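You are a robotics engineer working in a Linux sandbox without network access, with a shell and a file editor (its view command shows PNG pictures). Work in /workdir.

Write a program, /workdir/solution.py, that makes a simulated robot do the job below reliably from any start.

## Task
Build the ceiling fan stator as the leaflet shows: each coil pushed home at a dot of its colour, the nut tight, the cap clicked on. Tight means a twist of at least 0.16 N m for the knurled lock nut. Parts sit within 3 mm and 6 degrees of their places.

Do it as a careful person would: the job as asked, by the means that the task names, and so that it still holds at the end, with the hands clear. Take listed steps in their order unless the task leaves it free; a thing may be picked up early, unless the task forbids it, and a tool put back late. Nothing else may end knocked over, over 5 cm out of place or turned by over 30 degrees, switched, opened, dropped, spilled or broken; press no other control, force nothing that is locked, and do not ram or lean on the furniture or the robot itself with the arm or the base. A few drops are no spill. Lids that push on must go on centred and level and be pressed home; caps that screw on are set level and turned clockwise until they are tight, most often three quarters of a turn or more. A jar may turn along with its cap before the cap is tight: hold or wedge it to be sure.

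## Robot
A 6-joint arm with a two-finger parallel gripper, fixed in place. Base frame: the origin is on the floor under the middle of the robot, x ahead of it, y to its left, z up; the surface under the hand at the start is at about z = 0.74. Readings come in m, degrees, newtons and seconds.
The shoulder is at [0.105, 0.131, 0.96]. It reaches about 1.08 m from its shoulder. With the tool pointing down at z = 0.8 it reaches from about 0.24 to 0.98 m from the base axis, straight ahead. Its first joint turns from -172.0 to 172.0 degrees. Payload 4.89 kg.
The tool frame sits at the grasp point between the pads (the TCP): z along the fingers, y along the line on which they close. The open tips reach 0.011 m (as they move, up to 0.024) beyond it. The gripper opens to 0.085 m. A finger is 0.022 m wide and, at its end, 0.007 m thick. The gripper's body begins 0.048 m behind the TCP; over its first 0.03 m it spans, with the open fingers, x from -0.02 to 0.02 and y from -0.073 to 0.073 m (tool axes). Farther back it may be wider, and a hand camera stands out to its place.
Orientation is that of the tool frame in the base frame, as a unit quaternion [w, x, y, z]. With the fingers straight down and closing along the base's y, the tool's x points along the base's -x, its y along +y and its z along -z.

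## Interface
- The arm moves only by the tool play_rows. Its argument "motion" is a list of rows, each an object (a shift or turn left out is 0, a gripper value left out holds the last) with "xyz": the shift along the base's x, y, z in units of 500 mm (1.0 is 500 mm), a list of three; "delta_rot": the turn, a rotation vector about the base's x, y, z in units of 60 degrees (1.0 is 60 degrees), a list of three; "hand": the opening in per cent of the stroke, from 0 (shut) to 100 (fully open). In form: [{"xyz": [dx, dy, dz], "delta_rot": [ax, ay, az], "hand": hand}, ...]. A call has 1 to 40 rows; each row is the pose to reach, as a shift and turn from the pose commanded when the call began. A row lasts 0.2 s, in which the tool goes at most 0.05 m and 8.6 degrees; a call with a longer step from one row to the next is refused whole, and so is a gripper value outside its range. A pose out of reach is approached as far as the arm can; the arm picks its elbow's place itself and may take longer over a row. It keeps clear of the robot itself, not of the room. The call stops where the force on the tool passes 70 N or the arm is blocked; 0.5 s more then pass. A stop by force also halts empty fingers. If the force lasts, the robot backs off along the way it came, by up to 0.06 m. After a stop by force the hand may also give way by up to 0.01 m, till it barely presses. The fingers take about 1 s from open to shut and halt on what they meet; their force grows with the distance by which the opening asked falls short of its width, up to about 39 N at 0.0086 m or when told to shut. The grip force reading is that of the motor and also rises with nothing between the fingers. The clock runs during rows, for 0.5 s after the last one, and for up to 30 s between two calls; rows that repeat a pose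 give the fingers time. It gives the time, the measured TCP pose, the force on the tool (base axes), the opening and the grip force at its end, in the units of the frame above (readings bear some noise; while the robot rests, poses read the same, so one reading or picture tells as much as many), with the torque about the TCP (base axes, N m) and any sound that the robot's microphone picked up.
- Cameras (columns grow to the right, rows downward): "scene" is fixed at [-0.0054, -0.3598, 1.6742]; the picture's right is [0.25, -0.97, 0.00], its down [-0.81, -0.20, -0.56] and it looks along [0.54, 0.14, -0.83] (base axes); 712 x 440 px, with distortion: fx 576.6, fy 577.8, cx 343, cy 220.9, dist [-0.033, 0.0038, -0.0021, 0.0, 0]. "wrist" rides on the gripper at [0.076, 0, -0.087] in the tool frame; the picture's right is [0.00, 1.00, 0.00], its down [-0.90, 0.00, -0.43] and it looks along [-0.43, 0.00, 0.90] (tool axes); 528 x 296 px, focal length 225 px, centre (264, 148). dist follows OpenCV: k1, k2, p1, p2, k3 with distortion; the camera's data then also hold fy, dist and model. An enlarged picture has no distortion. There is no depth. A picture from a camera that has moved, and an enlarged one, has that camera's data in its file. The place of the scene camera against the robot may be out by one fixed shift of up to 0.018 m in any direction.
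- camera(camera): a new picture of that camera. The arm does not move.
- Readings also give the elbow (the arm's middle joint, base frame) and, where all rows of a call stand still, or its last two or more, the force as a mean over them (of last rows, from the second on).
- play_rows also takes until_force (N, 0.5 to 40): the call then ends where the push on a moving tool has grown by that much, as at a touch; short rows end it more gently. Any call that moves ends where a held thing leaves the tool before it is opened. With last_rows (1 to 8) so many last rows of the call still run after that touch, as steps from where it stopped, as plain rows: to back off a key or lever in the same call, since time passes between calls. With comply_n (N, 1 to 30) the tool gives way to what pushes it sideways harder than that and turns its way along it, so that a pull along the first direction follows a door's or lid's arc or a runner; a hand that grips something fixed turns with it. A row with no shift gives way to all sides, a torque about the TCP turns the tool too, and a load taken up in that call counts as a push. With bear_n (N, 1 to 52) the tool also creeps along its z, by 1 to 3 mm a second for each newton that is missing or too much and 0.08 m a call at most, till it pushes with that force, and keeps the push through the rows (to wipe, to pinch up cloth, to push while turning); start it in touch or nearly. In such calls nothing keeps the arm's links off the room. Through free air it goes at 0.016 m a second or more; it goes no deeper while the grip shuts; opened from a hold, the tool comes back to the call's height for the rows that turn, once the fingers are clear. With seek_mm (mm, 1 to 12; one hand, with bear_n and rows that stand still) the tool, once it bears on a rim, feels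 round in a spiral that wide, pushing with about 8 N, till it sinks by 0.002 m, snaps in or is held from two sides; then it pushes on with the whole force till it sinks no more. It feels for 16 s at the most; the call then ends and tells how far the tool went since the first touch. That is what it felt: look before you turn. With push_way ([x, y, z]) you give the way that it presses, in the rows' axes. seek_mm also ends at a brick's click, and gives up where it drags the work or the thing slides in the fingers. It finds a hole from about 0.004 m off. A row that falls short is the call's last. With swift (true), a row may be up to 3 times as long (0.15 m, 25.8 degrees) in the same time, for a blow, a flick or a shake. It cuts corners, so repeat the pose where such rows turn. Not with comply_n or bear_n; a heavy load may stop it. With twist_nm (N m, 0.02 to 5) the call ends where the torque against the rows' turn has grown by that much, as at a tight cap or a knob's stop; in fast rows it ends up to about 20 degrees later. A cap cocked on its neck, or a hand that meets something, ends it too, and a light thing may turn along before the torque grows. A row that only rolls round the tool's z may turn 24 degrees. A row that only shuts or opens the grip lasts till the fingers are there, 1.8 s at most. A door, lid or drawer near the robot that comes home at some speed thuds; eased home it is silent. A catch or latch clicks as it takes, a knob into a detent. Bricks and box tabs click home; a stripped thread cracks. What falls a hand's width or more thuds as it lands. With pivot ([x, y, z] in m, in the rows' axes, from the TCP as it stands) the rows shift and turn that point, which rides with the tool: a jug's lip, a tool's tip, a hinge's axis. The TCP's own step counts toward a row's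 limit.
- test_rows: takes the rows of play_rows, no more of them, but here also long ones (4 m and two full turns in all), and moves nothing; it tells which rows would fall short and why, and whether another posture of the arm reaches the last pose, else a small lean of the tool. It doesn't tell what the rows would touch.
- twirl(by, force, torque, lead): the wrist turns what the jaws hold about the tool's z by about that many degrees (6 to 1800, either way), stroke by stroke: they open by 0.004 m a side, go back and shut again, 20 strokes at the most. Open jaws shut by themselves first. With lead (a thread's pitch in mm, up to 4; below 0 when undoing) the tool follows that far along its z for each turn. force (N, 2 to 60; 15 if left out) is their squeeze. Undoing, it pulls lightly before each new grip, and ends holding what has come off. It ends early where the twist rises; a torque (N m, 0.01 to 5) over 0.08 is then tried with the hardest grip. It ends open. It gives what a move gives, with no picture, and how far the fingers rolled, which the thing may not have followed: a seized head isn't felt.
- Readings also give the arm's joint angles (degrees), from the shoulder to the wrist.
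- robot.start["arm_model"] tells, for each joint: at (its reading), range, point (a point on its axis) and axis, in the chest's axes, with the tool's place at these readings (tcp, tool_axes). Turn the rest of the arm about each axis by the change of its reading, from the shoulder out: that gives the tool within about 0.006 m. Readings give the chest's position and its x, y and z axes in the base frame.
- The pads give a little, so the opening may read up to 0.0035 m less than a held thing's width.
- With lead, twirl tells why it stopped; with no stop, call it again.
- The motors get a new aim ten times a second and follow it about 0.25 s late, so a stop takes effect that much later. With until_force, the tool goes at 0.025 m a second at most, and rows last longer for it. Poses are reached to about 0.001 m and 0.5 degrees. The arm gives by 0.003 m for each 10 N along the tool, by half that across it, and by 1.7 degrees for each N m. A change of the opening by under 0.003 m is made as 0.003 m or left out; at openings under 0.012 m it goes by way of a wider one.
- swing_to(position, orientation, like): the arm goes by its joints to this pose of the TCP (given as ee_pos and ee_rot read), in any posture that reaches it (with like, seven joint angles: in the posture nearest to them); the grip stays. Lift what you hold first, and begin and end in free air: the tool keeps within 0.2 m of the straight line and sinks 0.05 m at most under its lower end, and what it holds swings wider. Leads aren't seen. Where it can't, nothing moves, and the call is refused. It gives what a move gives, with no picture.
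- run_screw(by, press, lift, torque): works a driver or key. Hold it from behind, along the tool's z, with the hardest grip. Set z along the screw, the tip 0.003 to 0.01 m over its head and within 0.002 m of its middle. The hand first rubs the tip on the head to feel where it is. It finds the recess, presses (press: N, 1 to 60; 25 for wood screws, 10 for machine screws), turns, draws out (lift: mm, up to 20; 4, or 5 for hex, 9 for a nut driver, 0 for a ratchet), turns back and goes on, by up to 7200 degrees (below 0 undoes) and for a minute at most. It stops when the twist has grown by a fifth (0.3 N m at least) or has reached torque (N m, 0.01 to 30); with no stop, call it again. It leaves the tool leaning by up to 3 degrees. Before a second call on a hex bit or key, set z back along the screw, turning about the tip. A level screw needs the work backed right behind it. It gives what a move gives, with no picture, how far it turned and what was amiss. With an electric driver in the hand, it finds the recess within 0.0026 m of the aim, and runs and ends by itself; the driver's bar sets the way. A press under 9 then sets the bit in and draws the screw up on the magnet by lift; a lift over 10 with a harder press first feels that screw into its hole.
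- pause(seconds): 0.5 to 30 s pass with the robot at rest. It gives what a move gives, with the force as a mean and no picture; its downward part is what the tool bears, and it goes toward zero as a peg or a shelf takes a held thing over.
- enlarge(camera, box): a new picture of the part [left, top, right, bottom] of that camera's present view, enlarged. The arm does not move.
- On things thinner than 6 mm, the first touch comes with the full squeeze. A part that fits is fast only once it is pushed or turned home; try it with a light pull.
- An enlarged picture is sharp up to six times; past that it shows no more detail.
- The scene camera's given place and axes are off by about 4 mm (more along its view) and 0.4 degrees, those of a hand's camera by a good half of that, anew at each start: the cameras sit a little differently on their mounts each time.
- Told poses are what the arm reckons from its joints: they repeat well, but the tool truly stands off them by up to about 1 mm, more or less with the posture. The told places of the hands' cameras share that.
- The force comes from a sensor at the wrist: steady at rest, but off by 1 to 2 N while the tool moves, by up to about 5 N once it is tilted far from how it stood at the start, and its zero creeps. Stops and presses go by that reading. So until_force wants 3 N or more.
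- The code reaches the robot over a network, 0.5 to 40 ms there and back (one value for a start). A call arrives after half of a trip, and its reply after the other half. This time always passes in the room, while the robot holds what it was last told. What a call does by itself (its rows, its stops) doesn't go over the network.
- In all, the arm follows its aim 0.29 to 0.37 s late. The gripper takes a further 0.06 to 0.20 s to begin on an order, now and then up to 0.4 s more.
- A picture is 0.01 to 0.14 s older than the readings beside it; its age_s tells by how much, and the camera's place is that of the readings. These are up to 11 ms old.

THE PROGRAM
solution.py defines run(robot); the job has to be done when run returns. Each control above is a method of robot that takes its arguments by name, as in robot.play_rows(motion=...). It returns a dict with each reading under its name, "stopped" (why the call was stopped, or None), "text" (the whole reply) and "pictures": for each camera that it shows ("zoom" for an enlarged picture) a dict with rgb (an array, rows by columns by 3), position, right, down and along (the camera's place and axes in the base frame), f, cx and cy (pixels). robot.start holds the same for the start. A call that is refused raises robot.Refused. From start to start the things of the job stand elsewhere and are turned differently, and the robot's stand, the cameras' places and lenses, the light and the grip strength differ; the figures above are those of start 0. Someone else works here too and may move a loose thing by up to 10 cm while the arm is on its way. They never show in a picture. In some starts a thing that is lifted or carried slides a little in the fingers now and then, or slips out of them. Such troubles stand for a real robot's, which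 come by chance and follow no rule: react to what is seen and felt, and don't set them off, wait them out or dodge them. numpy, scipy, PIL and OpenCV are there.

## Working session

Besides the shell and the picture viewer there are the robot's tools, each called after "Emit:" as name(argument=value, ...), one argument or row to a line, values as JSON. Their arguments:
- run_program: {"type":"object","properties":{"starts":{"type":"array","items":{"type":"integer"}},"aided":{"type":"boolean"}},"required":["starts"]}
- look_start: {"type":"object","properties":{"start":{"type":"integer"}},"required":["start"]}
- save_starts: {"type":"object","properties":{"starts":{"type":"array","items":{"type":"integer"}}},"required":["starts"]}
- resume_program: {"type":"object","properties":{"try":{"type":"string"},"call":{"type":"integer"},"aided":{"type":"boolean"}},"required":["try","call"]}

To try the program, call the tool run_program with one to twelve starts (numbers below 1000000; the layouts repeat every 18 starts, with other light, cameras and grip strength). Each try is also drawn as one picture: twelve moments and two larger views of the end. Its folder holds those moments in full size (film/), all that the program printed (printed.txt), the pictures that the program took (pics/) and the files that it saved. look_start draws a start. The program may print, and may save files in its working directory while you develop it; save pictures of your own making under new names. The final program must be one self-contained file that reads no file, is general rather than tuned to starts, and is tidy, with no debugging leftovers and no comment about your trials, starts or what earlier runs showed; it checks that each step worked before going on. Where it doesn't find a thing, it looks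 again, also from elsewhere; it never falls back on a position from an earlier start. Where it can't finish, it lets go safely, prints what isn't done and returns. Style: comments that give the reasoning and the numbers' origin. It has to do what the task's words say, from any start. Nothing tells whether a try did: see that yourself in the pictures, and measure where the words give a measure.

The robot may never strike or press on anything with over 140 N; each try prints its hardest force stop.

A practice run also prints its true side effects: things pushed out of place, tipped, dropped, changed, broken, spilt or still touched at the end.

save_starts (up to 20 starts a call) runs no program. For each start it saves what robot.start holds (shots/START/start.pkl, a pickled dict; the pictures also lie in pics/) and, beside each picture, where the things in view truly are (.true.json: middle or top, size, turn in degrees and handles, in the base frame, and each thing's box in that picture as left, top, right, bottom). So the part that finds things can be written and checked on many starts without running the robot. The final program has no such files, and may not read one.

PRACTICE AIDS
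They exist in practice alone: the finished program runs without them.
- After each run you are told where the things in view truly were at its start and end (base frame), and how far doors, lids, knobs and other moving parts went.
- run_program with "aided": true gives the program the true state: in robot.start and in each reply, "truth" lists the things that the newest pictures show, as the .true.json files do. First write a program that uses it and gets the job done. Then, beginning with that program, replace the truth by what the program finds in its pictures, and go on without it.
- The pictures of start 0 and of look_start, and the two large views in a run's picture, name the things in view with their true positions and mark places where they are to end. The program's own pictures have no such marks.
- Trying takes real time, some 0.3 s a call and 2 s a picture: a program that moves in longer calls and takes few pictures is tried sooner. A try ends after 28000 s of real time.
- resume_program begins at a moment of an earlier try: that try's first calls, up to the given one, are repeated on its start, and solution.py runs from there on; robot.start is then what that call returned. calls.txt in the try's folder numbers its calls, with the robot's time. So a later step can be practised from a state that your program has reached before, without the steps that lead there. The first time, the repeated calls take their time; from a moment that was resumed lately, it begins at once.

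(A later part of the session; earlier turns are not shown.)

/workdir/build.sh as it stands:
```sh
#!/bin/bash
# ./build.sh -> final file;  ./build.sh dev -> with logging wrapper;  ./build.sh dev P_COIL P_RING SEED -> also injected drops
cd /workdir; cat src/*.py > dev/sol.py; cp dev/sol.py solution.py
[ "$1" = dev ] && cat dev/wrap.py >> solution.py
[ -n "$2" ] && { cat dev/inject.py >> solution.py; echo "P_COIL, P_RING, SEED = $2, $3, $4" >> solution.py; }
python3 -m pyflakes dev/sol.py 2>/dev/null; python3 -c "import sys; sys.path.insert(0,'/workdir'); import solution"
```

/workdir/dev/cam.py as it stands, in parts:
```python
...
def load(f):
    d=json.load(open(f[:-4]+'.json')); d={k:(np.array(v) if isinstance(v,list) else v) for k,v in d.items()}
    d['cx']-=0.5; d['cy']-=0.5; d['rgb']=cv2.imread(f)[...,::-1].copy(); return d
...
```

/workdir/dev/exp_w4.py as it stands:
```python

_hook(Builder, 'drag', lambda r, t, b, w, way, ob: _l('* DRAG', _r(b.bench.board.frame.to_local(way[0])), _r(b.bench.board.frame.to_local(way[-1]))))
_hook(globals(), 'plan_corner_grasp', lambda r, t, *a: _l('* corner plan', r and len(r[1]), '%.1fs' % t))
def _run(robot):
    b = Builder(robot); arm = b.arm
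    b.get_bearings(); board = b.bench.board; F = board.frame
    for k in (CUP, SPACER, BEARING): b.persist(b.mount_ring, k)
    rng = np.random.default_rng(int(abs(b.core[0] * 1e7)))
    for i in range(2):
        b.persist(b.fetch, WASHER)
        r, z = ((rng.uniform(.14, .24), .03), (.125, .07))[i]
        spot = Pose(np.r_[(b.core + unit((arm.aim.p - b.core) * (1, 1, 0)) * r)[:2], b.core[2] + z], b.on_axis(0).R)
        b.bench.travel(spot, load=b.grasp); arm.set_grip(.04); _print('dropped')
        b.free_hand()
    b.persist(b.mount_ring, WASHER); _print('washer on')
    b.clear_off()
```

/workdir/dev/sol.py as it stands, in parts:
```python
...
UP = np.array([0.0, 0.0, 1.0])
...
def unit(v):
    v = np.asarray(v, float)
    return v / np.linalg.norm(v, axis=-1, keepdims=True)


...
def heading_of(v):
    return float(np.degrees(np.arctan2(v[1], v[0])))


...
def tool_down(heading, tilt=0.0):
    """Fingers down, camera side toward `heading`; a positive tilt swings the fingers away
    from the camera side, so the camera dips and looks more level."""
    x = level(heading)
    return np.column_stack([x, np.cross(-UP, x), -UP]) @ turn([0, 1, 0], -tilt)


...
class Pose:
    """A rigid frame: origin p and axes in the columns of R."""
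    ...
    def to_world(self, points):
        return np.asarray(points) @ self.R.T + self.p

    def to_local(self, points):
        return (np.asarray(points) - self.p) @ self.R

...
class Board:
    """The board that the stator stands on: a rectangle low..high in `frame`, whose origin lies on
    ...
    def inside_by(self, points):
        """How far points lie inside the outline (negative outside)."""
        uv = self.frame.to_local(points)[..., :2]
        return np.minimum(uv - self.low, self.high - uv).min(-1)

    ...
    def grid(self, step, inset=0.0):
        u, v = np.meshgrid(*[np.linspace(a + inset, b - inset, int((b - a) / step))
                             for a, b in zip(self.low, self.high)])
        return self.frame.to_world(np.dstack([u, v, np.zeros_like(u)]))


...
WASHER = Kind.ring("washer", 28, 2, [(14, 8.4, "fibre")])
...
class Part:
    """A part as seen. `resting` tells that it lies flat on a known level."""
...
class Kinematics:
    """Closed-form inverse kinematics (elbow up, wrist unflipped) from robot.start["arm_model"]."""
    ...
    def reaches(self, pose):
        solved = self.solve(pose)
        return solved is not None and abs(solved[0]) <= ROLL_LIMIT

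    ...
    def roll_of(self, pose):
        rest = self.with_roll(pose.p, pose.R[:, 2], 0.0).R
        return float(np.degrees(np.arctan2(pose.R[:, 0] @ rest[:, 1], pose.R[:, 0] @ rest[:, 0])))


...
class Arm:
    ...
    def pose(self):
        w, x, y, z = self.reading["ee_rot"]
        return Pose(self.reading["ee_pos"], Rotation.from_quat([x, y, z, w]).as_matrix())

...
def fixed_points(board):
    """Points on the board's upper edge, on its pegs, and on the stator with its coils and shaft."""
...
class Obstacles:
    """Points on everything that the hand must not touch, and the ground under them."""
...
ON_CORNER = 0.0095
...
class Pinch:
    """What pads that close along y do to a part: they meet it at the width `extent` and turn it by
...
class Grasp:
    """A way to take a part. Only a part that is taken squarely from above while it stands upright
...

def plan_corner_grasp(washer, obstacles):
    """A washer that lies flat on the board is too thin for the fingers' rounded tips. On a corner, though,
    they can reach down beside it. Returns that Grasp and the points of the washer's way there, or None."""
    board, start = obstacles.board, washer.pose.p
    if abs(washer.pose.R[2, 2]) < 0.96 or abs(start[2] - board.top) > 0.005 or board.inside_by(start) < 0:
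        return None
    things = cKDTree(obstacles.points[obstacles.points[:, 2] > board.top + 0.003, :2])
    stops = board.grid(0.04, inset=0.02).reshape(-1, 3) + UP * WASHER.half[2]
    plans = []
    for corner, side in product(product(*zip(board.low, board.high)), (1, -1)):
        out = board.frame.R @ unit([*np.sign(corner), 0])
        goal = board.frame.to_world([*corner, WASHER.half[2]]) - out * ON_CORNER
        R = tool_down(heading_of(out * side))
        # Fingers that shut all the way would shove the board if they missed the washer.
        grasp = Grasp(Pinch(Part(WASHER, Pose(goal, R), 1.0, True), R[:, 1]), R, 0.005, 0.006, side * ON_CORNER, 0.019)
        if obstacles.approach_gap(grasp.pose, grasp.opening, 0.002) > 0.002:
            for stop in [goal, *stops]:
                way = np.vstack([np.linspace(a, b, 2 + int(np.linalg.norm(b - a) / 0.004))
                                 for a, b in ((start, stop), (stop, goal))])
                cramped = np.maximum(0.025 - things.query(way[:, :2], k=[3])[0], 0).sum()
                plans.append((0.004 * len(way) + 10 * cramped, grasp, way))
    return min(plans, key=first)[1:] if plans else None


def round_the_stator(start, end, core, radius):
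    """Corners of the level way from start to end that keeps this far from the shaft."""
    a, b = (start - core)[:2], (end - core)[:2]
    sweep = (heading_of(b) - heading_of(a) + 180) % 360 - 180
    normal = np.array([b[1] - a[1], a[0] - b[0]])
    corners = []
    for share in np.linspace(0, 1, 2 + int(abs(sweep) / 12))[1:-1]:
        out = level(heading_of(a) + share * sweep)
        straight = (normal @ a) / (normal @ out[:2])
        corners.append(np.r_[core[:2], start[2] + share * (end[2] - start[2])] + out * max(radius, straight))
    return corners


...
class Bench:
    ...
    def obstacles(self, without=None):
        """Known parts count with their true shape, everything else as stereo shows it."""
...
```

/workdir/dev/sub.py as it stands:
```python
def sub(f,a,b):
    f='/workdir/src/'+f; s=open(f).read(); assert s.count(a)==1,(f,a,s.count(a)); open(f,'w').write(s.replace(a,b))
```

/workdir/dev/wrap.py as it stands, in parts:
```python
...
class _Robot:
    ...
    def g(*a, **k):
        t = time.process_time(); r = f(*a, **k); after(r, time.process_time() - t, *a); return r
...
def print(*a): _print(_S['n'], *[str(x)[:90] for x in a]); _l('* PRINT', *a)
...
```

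```bash
cd /workdir && export OMP_NUM_THREADS=1 && python3 - <<'E'
import sys,re; sys.path.insert(0,'dev')
from sub import sub
s=open('src/60_plan.py').read()
a=s.index('def plan_corner_grasp'); b=s.index('def round_the_stator(')
s=s[:a]+'''def plan_corner_grasp(washer, obstacles):
    """A washer that lies flat on the board is too thin for the fingers' rounded tips. On the board's free
    front corner they can reach down beside it. Returns that Grasp and the washer's way there, or None."""
    board, start = obstacles.board, washer.pose.p
    if abs(washer.pose.R[2, 2]) < 0.96 or abs(start[2] - board.top) > 0.005 or board.inside_by(start) < 0:
        return None
    out = board.frame.R @ unit([-1, 1, 0])
    goal = board.frame.to_world([board.low[0], board.high[1], WASHER.half[2]]) - out * ON_CORNER
    R = tool_down(heading_of(out))
    # Fingers that shut all the way would shove the board if they missed the washer.
    grasp = Grasp(Pinch(Part(WASHER, Pose(goal, R), 1.0, True), R[:, 1]), R, 0.005, 0.006, ON_CORNER, shut_to=0.019)
    heights = obstacles.points[:, 2] - board.top
    things = cKDTree(obstacles.points[(heights > 0.004) & (heights < 0.08), :2])

    def effort(way):
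        """Its length, and much more for passing anything closer than the 20 mm that washer and tips need."""
        return len(way) + 2000 * np.maximum(0.02 - things.query(way[:, :2], k=[3])[0], 0).sum()

    def leg(a, b):
        return np.linspace(a, b, 2 + int(np.linalg.norm(b - a) / 0.004))

    stops = board.grid(0.03, inset=0.02).reshape(-1, 3) + UP * WASHER.half[2]
    return grasp, min([leg(start, goal)] + [np.r_[leg(start, stop), leg(stop, goal)] for stop in stops], key=effort)


'''+s[b:]
open('src/60_plan.py','w').write(s)
E
awk 'length>120' src/*.py; ./build.sh dev; cat > /tmp/w2.py <<'E'
import sys,glob,re,pickle; sys.path.insert(0,'/workdir/dev')
from sol import *
seen={}
for f in sorted(glob.glob('/workdir/runs/0[12]*/log.txt')):
    st=int(f.split('start')[1].split('/')[0]); L=open(f).read()
    m=re.search(r'\* stator (\[.*?\]) (\S+)',L)
    if not m or '* survey' not in L: continue
    seen[st%18]=(np.array(eval(m[1]))/1000,float(m[2]),{k:eval(re.search(r'\n    '+k+r' (\[.*?\])',L)[1]) for k in('nut','cap') if re.search(r'\n    '+k+r' (\[.*?\])',L)})
for l,(c,ph,P) in sorted(seen.items()):
    b=Board(c,ph); K=Kinematics(pickle.load(open('/workdir/shots/%d/start.pkl'%l,'rb')))
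    ob=Obstacles(fixed_points(b),b,K); g,w=plan_corner_grasp(Part(WASHER,Pose(b.frame.to_world([-.15,0,.001]),np.eye(3)),1,True),ob)
    print(l,K.reaches(g.pose),round(K.roll_of(g.pose)),len(w),g.final,(b.frame.to_local(g.pose.p)*1000).round(),{k:(b.frame.to_local(p)[:2]*1000).round().tolist() for k,p in P.items()})
E
python3 /tmp/w2.py
```

```text
0 True -81 57 True [-310.  165.   20.] {'nut': [-191.0, 106.0], 'cap': [-295.0, 102.0]}
1 True -80 57 True [-310.  165.   20.] {'nut': [-160.0, 109.0], 'cap': [-288.0, 113.0]}
2 True -63 57 True [-310.  165.   20.] {'nut': [-175.0, 115.0], 'cap': [-246.0, 110.0]}
3 True -65 57 True [-310.  165.   20.] {'nut': [-110.0, 108.0], 'cap': [-243.0, 82.0]}
4 True -83 57 True [-310.  165.   20.] {'nut': [-184.0, 75.0], 'cap': [-294.0, 108.0]}
5 True -73 57 True [-310.  165.   20.] {'nut': [-190.0, 106.0], 'cap': [-301.0, 113.0]}
6 True -60 57 True [-310.  165.   20.] {'nut': [-210.0, 88.0], 'cap': [-305.0, 75.0]}
7 True -70 57 True [-310.  165.   20.] {'nut': [-138.0, 86.0], 'cap': [-245.0, 116.0]}
8 True -80 57 True [-310.  165.   20.] {'nut': [-205.0, 77.0], 'cap': [-265.0, 105.0]}
9 True -70 57 True [-310.  165.   20.] {'nut': [-191.0, 104.0], 'cap': [-284.0, 118.0]}
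10 True -70 57 True [-310.  165.   20.] {'nut': [-173.0, 120.0], 'cap': [-241.0, 82.0]}
11 True -64 57 True [-310.  165.   20.] {'nut': [-208.0, 117.0], 'cap': [-255.0, 70.0]}
12 True -67 57 True [-310.  165.   20.] {'nut': [-208.0, 93.0], 'cap': [-275.0, 69.0]}
13 True -76 57 True [-310.  165.   20.] {'nut': [-192.0, 106.0], 'cap': [-266.0, 105.0]}
14 True -81 57 True [-310.  165.   20.] {'nut': [-126.0, 96.0], 'cap': [-264.0, 105.0]}
15 True -66 57 True [-310.  165.   20.] {'nut': [-190.0, 107.0], 'cap': [-263.0, 106.0]}
16 True -70 57 True [-310.  165.   20.] {'nut': [-221.0, 99.0], 'cap': [-266.0, 103.0]}
17 True -78 57 True [-310.  165.   20.] {'nut': [-147.0, 71.0], 'cap': [-265.0, 104.0]}
```

```bash
cd /workdir && ./build.sh dev && cat dev/exp_w4.py >> solution.py && python3 -c "import solution"
```

```text
(no output)
```

Emit:
run_program(
  starts=[66,61,70,72],
  aided=true,
)

```text
start 66: the program ran to its end; ended at 1148 s after 616 calls; force stops 0; side effects: none; picture: runs/031_start66/film.png
truly, at the start (base frame, m): red coil middle [0.865, -0.232, 0.766], turned -89.0 degrees; red coil middle [0.922, -0.19, 0.766], turned -142.0 degrees; yellow coil middle [0.885, -0.08, 0.766], turned -10.0 degrees; yellow coil middle [0.824, -0.166, 0.766], turned -135.0 degrees; blue coil middle [0.765, -0.002, 0.766], turned -122.0 degrees; blue coil middle [0.844, -0.054, 0.766], turned -136.0 degrees; red coil middle [0.778, -0.043, 0.766], turned -135.0 degrees; red coil middle [0.863, -0.127, 0.766], turned -135.0 degrees; yellow coil middle [0.781, -0.124, 0.766], turned -45.0 degrees; yellow coil middle [0.82, -0.085, 0.766], turned -45.0 degrees; blue coil middle [0.944, -0.131, 0.766], turned -45.0 degrees; blue coil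 middle [0.694, 0.005, 0.751], turned -124.0 degrees; joint cup middle [0.643, -0.393, 0.757], turned -55.0 degrees; shaft spacer middle [0.551, -0.47, 0.762], turned -120.0 degrees; shaft bearing middle [0.527, -0.528, 0.757], turned -149.0 degrees; fibre washer middle [0.498, -0.449, 0.763], turned -135.0 degrees
truly, at the end (base frame, m): red coil middle [0.866, -0.232, 0.766], turned -89.0 degrees; red coil middle [0.922, -0.19, 0.766], turned -142.0 degrees; yellow coil middle [0.885, -0.08, 0.766], turned -10.0 degrees; yellow coil middle [0.824, -0.166, 0.766], turned -135.0 degrees; blue coil middle [0.765, -0.002, 0.766], turned -122.0 degrees; blue coil middle [0.844, -0.054, 0.766], turned -136.0 degrees; red coil middle [0.778, -0.043, 0.766], turned -135.0 degrees; red coil middle [0.863, -0.128, 0.766], turned -135.0 degrees; yellow coil middle [0.781, -0.124, 0.766], turned -45.0 degrees; yellow coil middle [0.82, -0.085, 0.766], turned -45.0 degrees; blue coil middle [0.944, -0.131, 0.766], turned -45.0 degrees; blue coil middle [0.694, 0.005, 0.751], turned -124.0 degrees; joint cup middle [0.7, -0.277, 0.821], turned 2.0 degrees; shaft spacer middle [0.701, -0.276, 0.829], turned -103.0 degrees; shaft bearing middle [0.701, -0.276, 0.844], turned -78.0 degrees; fibre washer middle [0.7, -0.276, 0.851], turned 170.0 degrees
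84 Trying again: the fingers did not close on the spacer
dropped
dropped
509 Trying again: the fingers did not close on the washer
549 Trying again: the fingers did not close on the washer
washer on

start 61: the program ran to its end; ended at 668 s after 353 calls; force stops 0; side effects: none; picture: runs/031_start61/film.png
truly, at the start (base frame, m): red coil middle [0.89, -0.305, 0.766], turned -112.0 degrees; red coil middle [0.905, -0.24, 0.766], turned -45.0 degrees; yellow coil middle [0.961, -0.133, 0.751], turned -47.0 degrees; yellow coil middle [0.789, -0.243, 0.766], turned -45.0 degrees; blue coil middle [0.854, -0.069, 0.766], turned 121.0 degrees; blue coil middle [0.859, -0.117, 0.766], turned -45.0 degrees; red coil middle [0.776, -0.145, 0.766], turned -132.0 degrees; red coil middle [0.863, -0.198, 0.766], turned -135.0 degrees; yellow coil middle [0.781, -0.194, 0.766], turned -45.0 degrees; yellow coil middle [0.82, -0.156, 0.766], turned -45.0 degrees; blue coil middle [0.95, -0.257, 0.766], turned -95.0 degrees; blue coil middle [0.706, -0.129, 0.766], turned -140.0 degrees; joint cup middle [0.665, -0.479, 0.757], turned -130.0 degrees; shaft spacer middle [0.61, -0.518, 0.762], turned -111.0 degrees; shaft bearing middle [0.588, -0.439, 0.757], turned 161.0 degrees; fibre washer middle [0.499, -0.52, 0.763], turned -135.0 degrees
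truly, at the end (base frame, m): red coil middle [0.89, -0.306, 0.766], turned -112.0 degrees; red coil middle [0.905, -0.241, 0.766], turned -45.0 degrees; yellow coil middle [0.961, -0.133, 0.751], turned -47.0 degrees; yellow coil middle [0.789, -0.243, 0.766], turned -45.0 degrees; blue coil middle [0.854, -0.069, 0.766], turned 121.0 degrees; blue coil middle [0.859, -0.117, 0.766], turned -45.0 degrees; red coil middle [0.776, -0.145, 0.766], turned -132.0 degrees; red coil middle [0.863, -0.198, 0.766], turned -135.0 degrees; yellow coil middle [0.781, -0.195, 0.766], turned -45.0 degrees; yellow coil middle [0.82, -0.156, 0.766], turned -45.0 degrees; blue coil middle [0.95, -0.257, 0.766], turned -95.0 degrees; blue coil middle [0.707, -0.13, 0.766], turned -140.0 degrees; joint cup middle [0.701, -0.347, 0.821], turned -110.0 degrees; shaft spacer middle [0.701, -0.347, 0.829], turned -15.0 degrees; shaft bearing middle [0.701, -0.347, 0.844], turned -145.0 degrees; fibre washer middle [0.7, -0.347, 0.851], turned 119.0 degrees
84 Trying again: the part slipped out of the fingers
dropped
dropped
washer on

start 70: the program ran to its end; ended at 1343 s after 741 calls; force stops 0; side effects: none; picture: runs/031_start70/film.png
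truly, at the start (base frame, m): red coil middle [0.826, -0.199, 0.766], turned 36.0 degrees; red coil middle [0.879, -0.176, 0.766], turned -97.0 degrees; yellow coil middle [0.905, -0.048, 0.766], turned 1.0 degrees; yellow coil middle [0.772, -0.132, 0.766], turned -78.0 degrees; blue coil middle [0.738, 0.098, 0.754], turned -87.0 degrees; blue coil middle [0.846, 0.001, 0.766], turned -89.0 degrees; red coil middle [0.709, 0.03, 0.766], turned 9.0 degrees; red coil middle [0.844, -0.091, 0.766], turned -168.0 degrees; yellow coil middle [0.727, -0.105, 0.766], turned 28.0 degrees; yellow coil middle [0.785, -0.049, 0.766], turned -45.0 degrees; blue coil middle [0.919, -0.132, 0.766], turned -3.0 degrees; blue coil middle [0.675, -0.033, 0.766], turned 114.0 degrees; joint cup middle [0.522, -0.358, 0.757], turned 79.0 degrees; shaft spacer middle [0.452, -0.497, 0.751], turned 134.0 degrees; shaft bearing middle [0.366, -0.388, 0.755], turned 17.0 degrees; fibre washer middle [0.463, -0.414, 0.763], turned -135.0 degrees
truly, at the end (base frame, m): red coil middle [0.826, -0.2, 0.766], turned 36.0 degrees; red coil middle [0.879, -0.176, 0.766], turned -97.0 degrees; yellow coil middle [0.905, -0.048, 0.766], turned 1.0 degrees; yellow coil middle [0.772, -0.132, 0.766], turned -78.0 degrees; blue coil middle [0.738, 0.098, 0.754], turned -87.0 degrees; blue coil middle [0.846, 0.001, 0.766], turned -89.0 degrees; red coil middle [0.709, 0.03, 0.766], turned 9.0 degrees; red coil middle [0.844, -0.091, 0.766], turned -167.0 degrees; yellow coil middle [0.727, -0.105, 0.766], turned 28.0 degrees; yellow coil middle [0.785, -0.05, 0.766], turned -45.0 degrees; blue coil middle [0.919, -0.132, 0.766], turned -3.0 degrees; blue coil middle [0.675, -0.033, 0.766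], turned 115.0 degrees; joint cup middle [0.666, -0.241, 0.821], turned 91.0 degrees; shaft spacer middle [0.665, -0.241, 0.829], turned 59.0 degrees; shaft bearing middle [0.665, -0.241, 0.844], turned -31.0 degrees; fibre washer middle [0.665, -0.241, 0.851], turned -149.0 degrees
174 Trying again: the fingers did not close on the bearing
dropped
dropped
washer on

start 72: the program ran to its end; ended at 925 s after 483 calls; force stops 0; side effects: none; picture: runs/031_start72/film.png
truly, at the start (base frame, m): red coil middle [0.767, -0.279, 0.766], turned 87.0 degrees; red coil middle [0.817, -0.235, 0.766], turned 82.0 degrees; yellow coil middle [0.793, -0.101, 0.766], turned -75.0 degrees; yellow coil middle [0.694, -0.183, 0.766], turned 48.0 degrees; blue coil middle [0.732, 0.03, 0.751], turned 118.0 degrees; blue coil middle [0.789, -0.031, 0.751], turned -121.0 degrees; red coil middle [0.672, -0.078, 0.766], turned -135.0 degrees; red coil middle [0.739, -0.163, 0.766], turned -113.0 degrees; yellow coil middle [0.664, -0.139, 0.766], turned 78.0 degrees; yellow coil middle [0.714, -0.12, 0.766], turned -45.0 degrees; blue coil middle [0.878, -0.183, 0.766], turned 7.0 degrees; blue coil middle [0.598, -0.052, 0.76], turned 87.0 degrees; joint cup middle [0.421, -0.57, 0.757], turned 126.0 degrees; shaft spacer middle [0.548, -0.434, 0.762], turned -78.0 degrees; shaft bearing middle [0.525, -0.504, 0.757], turned -135.0 degrees; fibre washer middle [0.392, -0.484, 0.763], turned -135.0 degrees
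truly, at the end (base frame, m): red coil middle [0.767, -0.28, 0.766], turned 87.0 degrees; red coil middle [0.817, -0.235, 0.766], turned 82.0 degrees; yellow coil middle [0.793, -0.101, 0.766], turned -75.0 degrees; yellow coil middle [0.694, -0.183, 0.766], turned 48.0 degrees; blue coil middle [0.732, 0.03, 0.751], turned 118.0 degrees; blue coil middle [0.789, -0.031, 0.751], turned -121.0 degrees; red coil middle [0.672, -0.078, 0.766], turned -135.0 degrees; red coil middle [0.739, -0.164, 0.766], turned -113.0 degrees; yellow coil middle [0.664, -0.14, 0.766], turned 78.0 degrees; yellow coil middle [0.714, -0.12, 0.766], turned -45.0 degrees; blue coil middle [0.878, -0.183, 0.766], turned 7.0 degrees; blue coil middle [0.598, -0.051, 0.76], turned 86.0 degrees; joint cup middle [0.594, -0.312, 0.821], turned 173.0 degrees; shaft spacer middle [0.594, -0.312, 0.829], turned -47.0 degrees; shaft bearing middle [0.594, -0.312, 0.844], turned -118.0 degrees; fibre washer middle [0.594, -0.312, 0.851], turned 162.0 degrees
dropped
dropped
washer on
```

```bash
cd /workdir && for s in 66 61 70 72; do grep -E '^\* (DRAG|pick washer)' runs/031_start$s/log.txt | cut -c1-60 | tr '\n' ' ' | sed -e 's/\* DRAG//g' -e 's/, 1.0\]/]/g' -e 's/\] \[[^]]*\]/]/g' -e 's/\* pick washer final[^*[]*/P /g' -e 's/\.[0-9]//g'; echo; grep -E 'touch washer|let go washer' runs/031_start$s/log.txt; done
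```

```text
P [-149, 15]  [-183, 18]  [-208, 33]  [-230, 62]  [-250, 88]  [-273, 117]  [-295, 148]  [-301, 155] P [-118, 58]  [-141, 82]  [-165, 109]  [-190, 135]  [-223, 140]  [-258, 147]  [-289, 154] P [-290, 139] P [-293, 150] P 
* let go washer [-115.8, -94.3, 8.6]
* let go washer [-110.4, -44.8, 50.1]
* let go washer [-1.8, 0.5, 38.4]
* touch washer (10,) -0.1 False
* touch washer () -0.3 False
P [-187, 14]  [-214, 40]  [-241, 66]  [-269, 93]  [-286, 126] P P 
* let go washer [-142.6, -122.8, 8.5]
* let go washer [-111.2, -45.6, 49.8]
* let go washer [-0.4, 0.3, 36.5]
* touch washer (10,) -0.1 False
* touch washer () -0.1 False
P P P [-154, -6]  [-185, 13]  [-217, 33]  [-249, 56]  [-284, 51]  [-293, 77]  [-297, 107]  [-301, 142] P [-92, 163]  [-125, 161]  [-157, 159]  [-196, 159]  [-234, 157]  [-266, 156]  [-299, 157] P 
* let go washer [-178.1, -153.3, 7.7]
* let go washer [-170.2, -104.7, -51.4]
* let go washer [-105.2, -113.5, -56.0]
* let go washer [-110.1, -44.0, 50.0]
* let go washer [-1.7, 1.2, 38.3]
* touch washer (10,) -0.2 False
* touch washer () 0.0 False
P [-161, 12]  [-188, 39]  [-208, 60]  [-233, 86]  [-259, 112]  [-285, 139] P [-111, 46]  [-145, 48]  [-175, 59]  [-208, 73]  [-235, 96]  [-263, 121]  [-288, 142]  [-301, 156] P 
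* let go washer [-122.3, -105.3, 8.2]
* let go washer [-111.9, -46.1, 50.0]
* let go washer [-0.2, 0.7, 38.3]
* touch washer (10,) 0.0 False
* touch washer () -0.2 False
```

```bash
cd /workdir && for s in 66 61 70 72; do echo == $s; grep -E '^\* (examine washer|pick washer|PRINT|DRAG)' runs/031_start$s/log.txt | sed -e 's/examine washer.*-> /ex /' -e 's/fibre washer//' | grep -B2 -A1 'pick washer' | tail -n +4 | cut -c1-125; done
```

```text
== 66
* ex washer [0.584, -0.37, 0.753] tilt 0 yaw -180 q 0.80 rest 1 [('', [-0.5, -0.2, -0.1], -79.0, 0)] 1.2s
--
* DRAG [-301.2, 155.9, 1.0] [-303.3, 158.3, 1.0]
* ex washer [0.374, -0.378, 0.753] tilt 0 yaw 160 q 0.89 rest 1 [('', [0.2, 0.3, -0.1], -77.0, 0)] 1.2s
* pick washer final True tilt -0 w 28.0 open 40.0 gap -14.3 skew 0 lean 0 then -0 roll -67
* ex washer [0.575, -0.318, 0.753] tilt 0 yaw -180 q 0.81 rest 1 [('', [-0.5, 0.2, -0.1], 93.0, 180)] 1.2s
--
* DRAG [-289.6, 154.5, 1.0] [-303.3, 158.3, 1.0]
* ex washer [0.374, -0.376, 0.753] tilt 0 yaw -180 q 0.90 rest 1 [('', [-0.3, -0.2, -0.1], 93.0, 180)] 1.7s
* pick washer final True tilt -0 w 28.0 open 40.0 gap -14.4 skew 0 lean 0 then -0 roll -67
* PRINT Trying again: the fingers did not close on the washer
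--
* DRAG [-290.6, 139.6, 1.0] [-303.3, 158.3, 1.0]
* ex washer [0.375, -0.377, 0.753] tilt 0 yaw -120 q 0.91 rest 1 [('', [-0.4, 0.3, -0.1], 178.0, 180)] 1.7s
* pick washer final True tilt -0 w 28.0 open 40.0 gap -14.4 skew 0 lean 0 then -0 roll -67
* PRINT Trying again: the fingers did not close on the washer
--
* DRAG [-293.2, 150.2, 1.0] [-303.3, 158.3, 1.0]
* ex washer [0.373, -0.377, 0.753] tilt 0 yaw -180 q 0.91 rest 1 [('', [0.1, 0.3, -0.1], -166.0, 180)] 1.5s
* pick washer final True tilt -0 w 28.0 open 40.0 gap -14.4 skew 0 lean 0 then -0 roll -67
== 61
* ex washer [0.557, -0.469, 0.753] tilt 0 yaw -180 q 0.81 rest 1 [('', [0.4, 0.5, 0.2], -96.0, 0)] 1.2s
--
* DRAG [-286.7, 126.2, 1.0] [-303.3, 158.3, 1.0]
* ex washer [0.374, -0.45, 0.753] tilt 0 yaw 160 q 0.87 rest 1 [('', [0.1, 0.8, 0.2], -98.0, 0)] 1.4s
* pick washer final True tilt -0 w 28.0 open 40.0 gap -14.0 skew 0 lean 0 then -0 roll -70
* ex washer [0.548, -0.406, 0.761] tilt 36 yaw -39 q 0.72 rest 0 [('', [-0.2, 1.0, 1.2], 100.0, 34)] 1.1s
* pick washer final True tilt -30 w 28.0 open 40.0 gap 5.0 skew 0 lean -0 then 6 roll 15
== 70
* ex washer [0.495, -0.345, 0.766] tilt 90 yaw 59 q 0.30 rest 1 [('', [0.5, 0.7, 1.1], 58.0, 90)] 1.1s
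* pick washer final False tilt 33 w 28.0 open 40.0 gap 9.5 skew 0 lean -0 then -57 roll -25
* ex None None 2.0s
--
* ex None None 2.3s
* ex washer [0.494, -0.345, 0.766] tilt 90 yaw 59 q 0.30 rest 1 [('', [0.4, 0.3, 1.1], 58.0, 90)] 1.4s
* pick washer final False tilt -56 w 28.0 open 40.0 gap 5.5 skew 0 lean -0 then 34 roll -9
* ex washer [0.56, -0.354, 0.753] tilt 0 yaw -180 q 0.81 rest 1 [('', [0.3, 0.5, 0.1], 125.0, 180)] 1.2s
--
* DRAG [-301.7, 142.7, 1.0] [-303.3, 158.3, 1.0]
* ex washer [0.338, -0.344, 0.753] tilt 0 yaw 140 q 0.87 rest 1 [('', [0.2, 0.5, 0.1], 126.0, 180)] 1.6s
* pick washer final True tilt -0 w 28.0 open 40.0 gap -2.9 skew 0 lean 0 then -0 roll -70
* ex washer [0.483, -0.19, 0.753] tilt 0 yaw 180 q 0.90 rest 1 [('', [0.4, -0.4, 0.1], -127.0, 180)] 1.6s
--
* DRAG [-299.3, 157.6, 1.0] [-303.3, 158.3, 1.0]
* ex washer [0.339, -0.343, 0.753] tilt 0 yaw 0 q 0.86 rest 1 [('', [0.1, 0.3, 0.1], -127.0, 180)] 1.4s
* pick washer final True tilt -0 w 28.0 open 40.0 gap -15.2 skew 0 lean 0 then -0 roll -70
== 72
--
* DRAG [-285.4, 139.7, 1.0] [-303.3, 158.3, 1.0]
* ex washer [0.269, -0.415, 0.753] tilt 0 yaw 0 q 0.87 rest 1 [('', [0.5, -0.1, -0.1], -116.0, 0)] 1.5s
* pick washer final True tilt -0 w 28.0 open 40.0 gap -16.3 skew 0 lean 0 then -0 roll -81
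* ex washer [0.482, -0.358, 0.753] tilt 0 yaw -180 q 0.85 rest 1 [('', [0.2, -0.7, -0.1], -150.0, 0)] 1.3s
--
* DRAG [-301.9, 156.8, 1.0] [-303.3, 158.3, 1.0]
* ex washer [0.268, -0.415, 0.753] tilt 0 yaw 160 q 0.86 rest 1 [('', [0.4, -0.1, -0.1], -153.0, 0)] 1.4s
* pick washer final True tilt -0 w 28.0 open 40.0 gap -16.3 skew 0 lean 0 then -0 roll -81
```

```bash
cd /workdir && ./build.sh dev && rm -rf /tmp/src_032 && cp -r src /tmp/src_032
```

```text
(no output)
```

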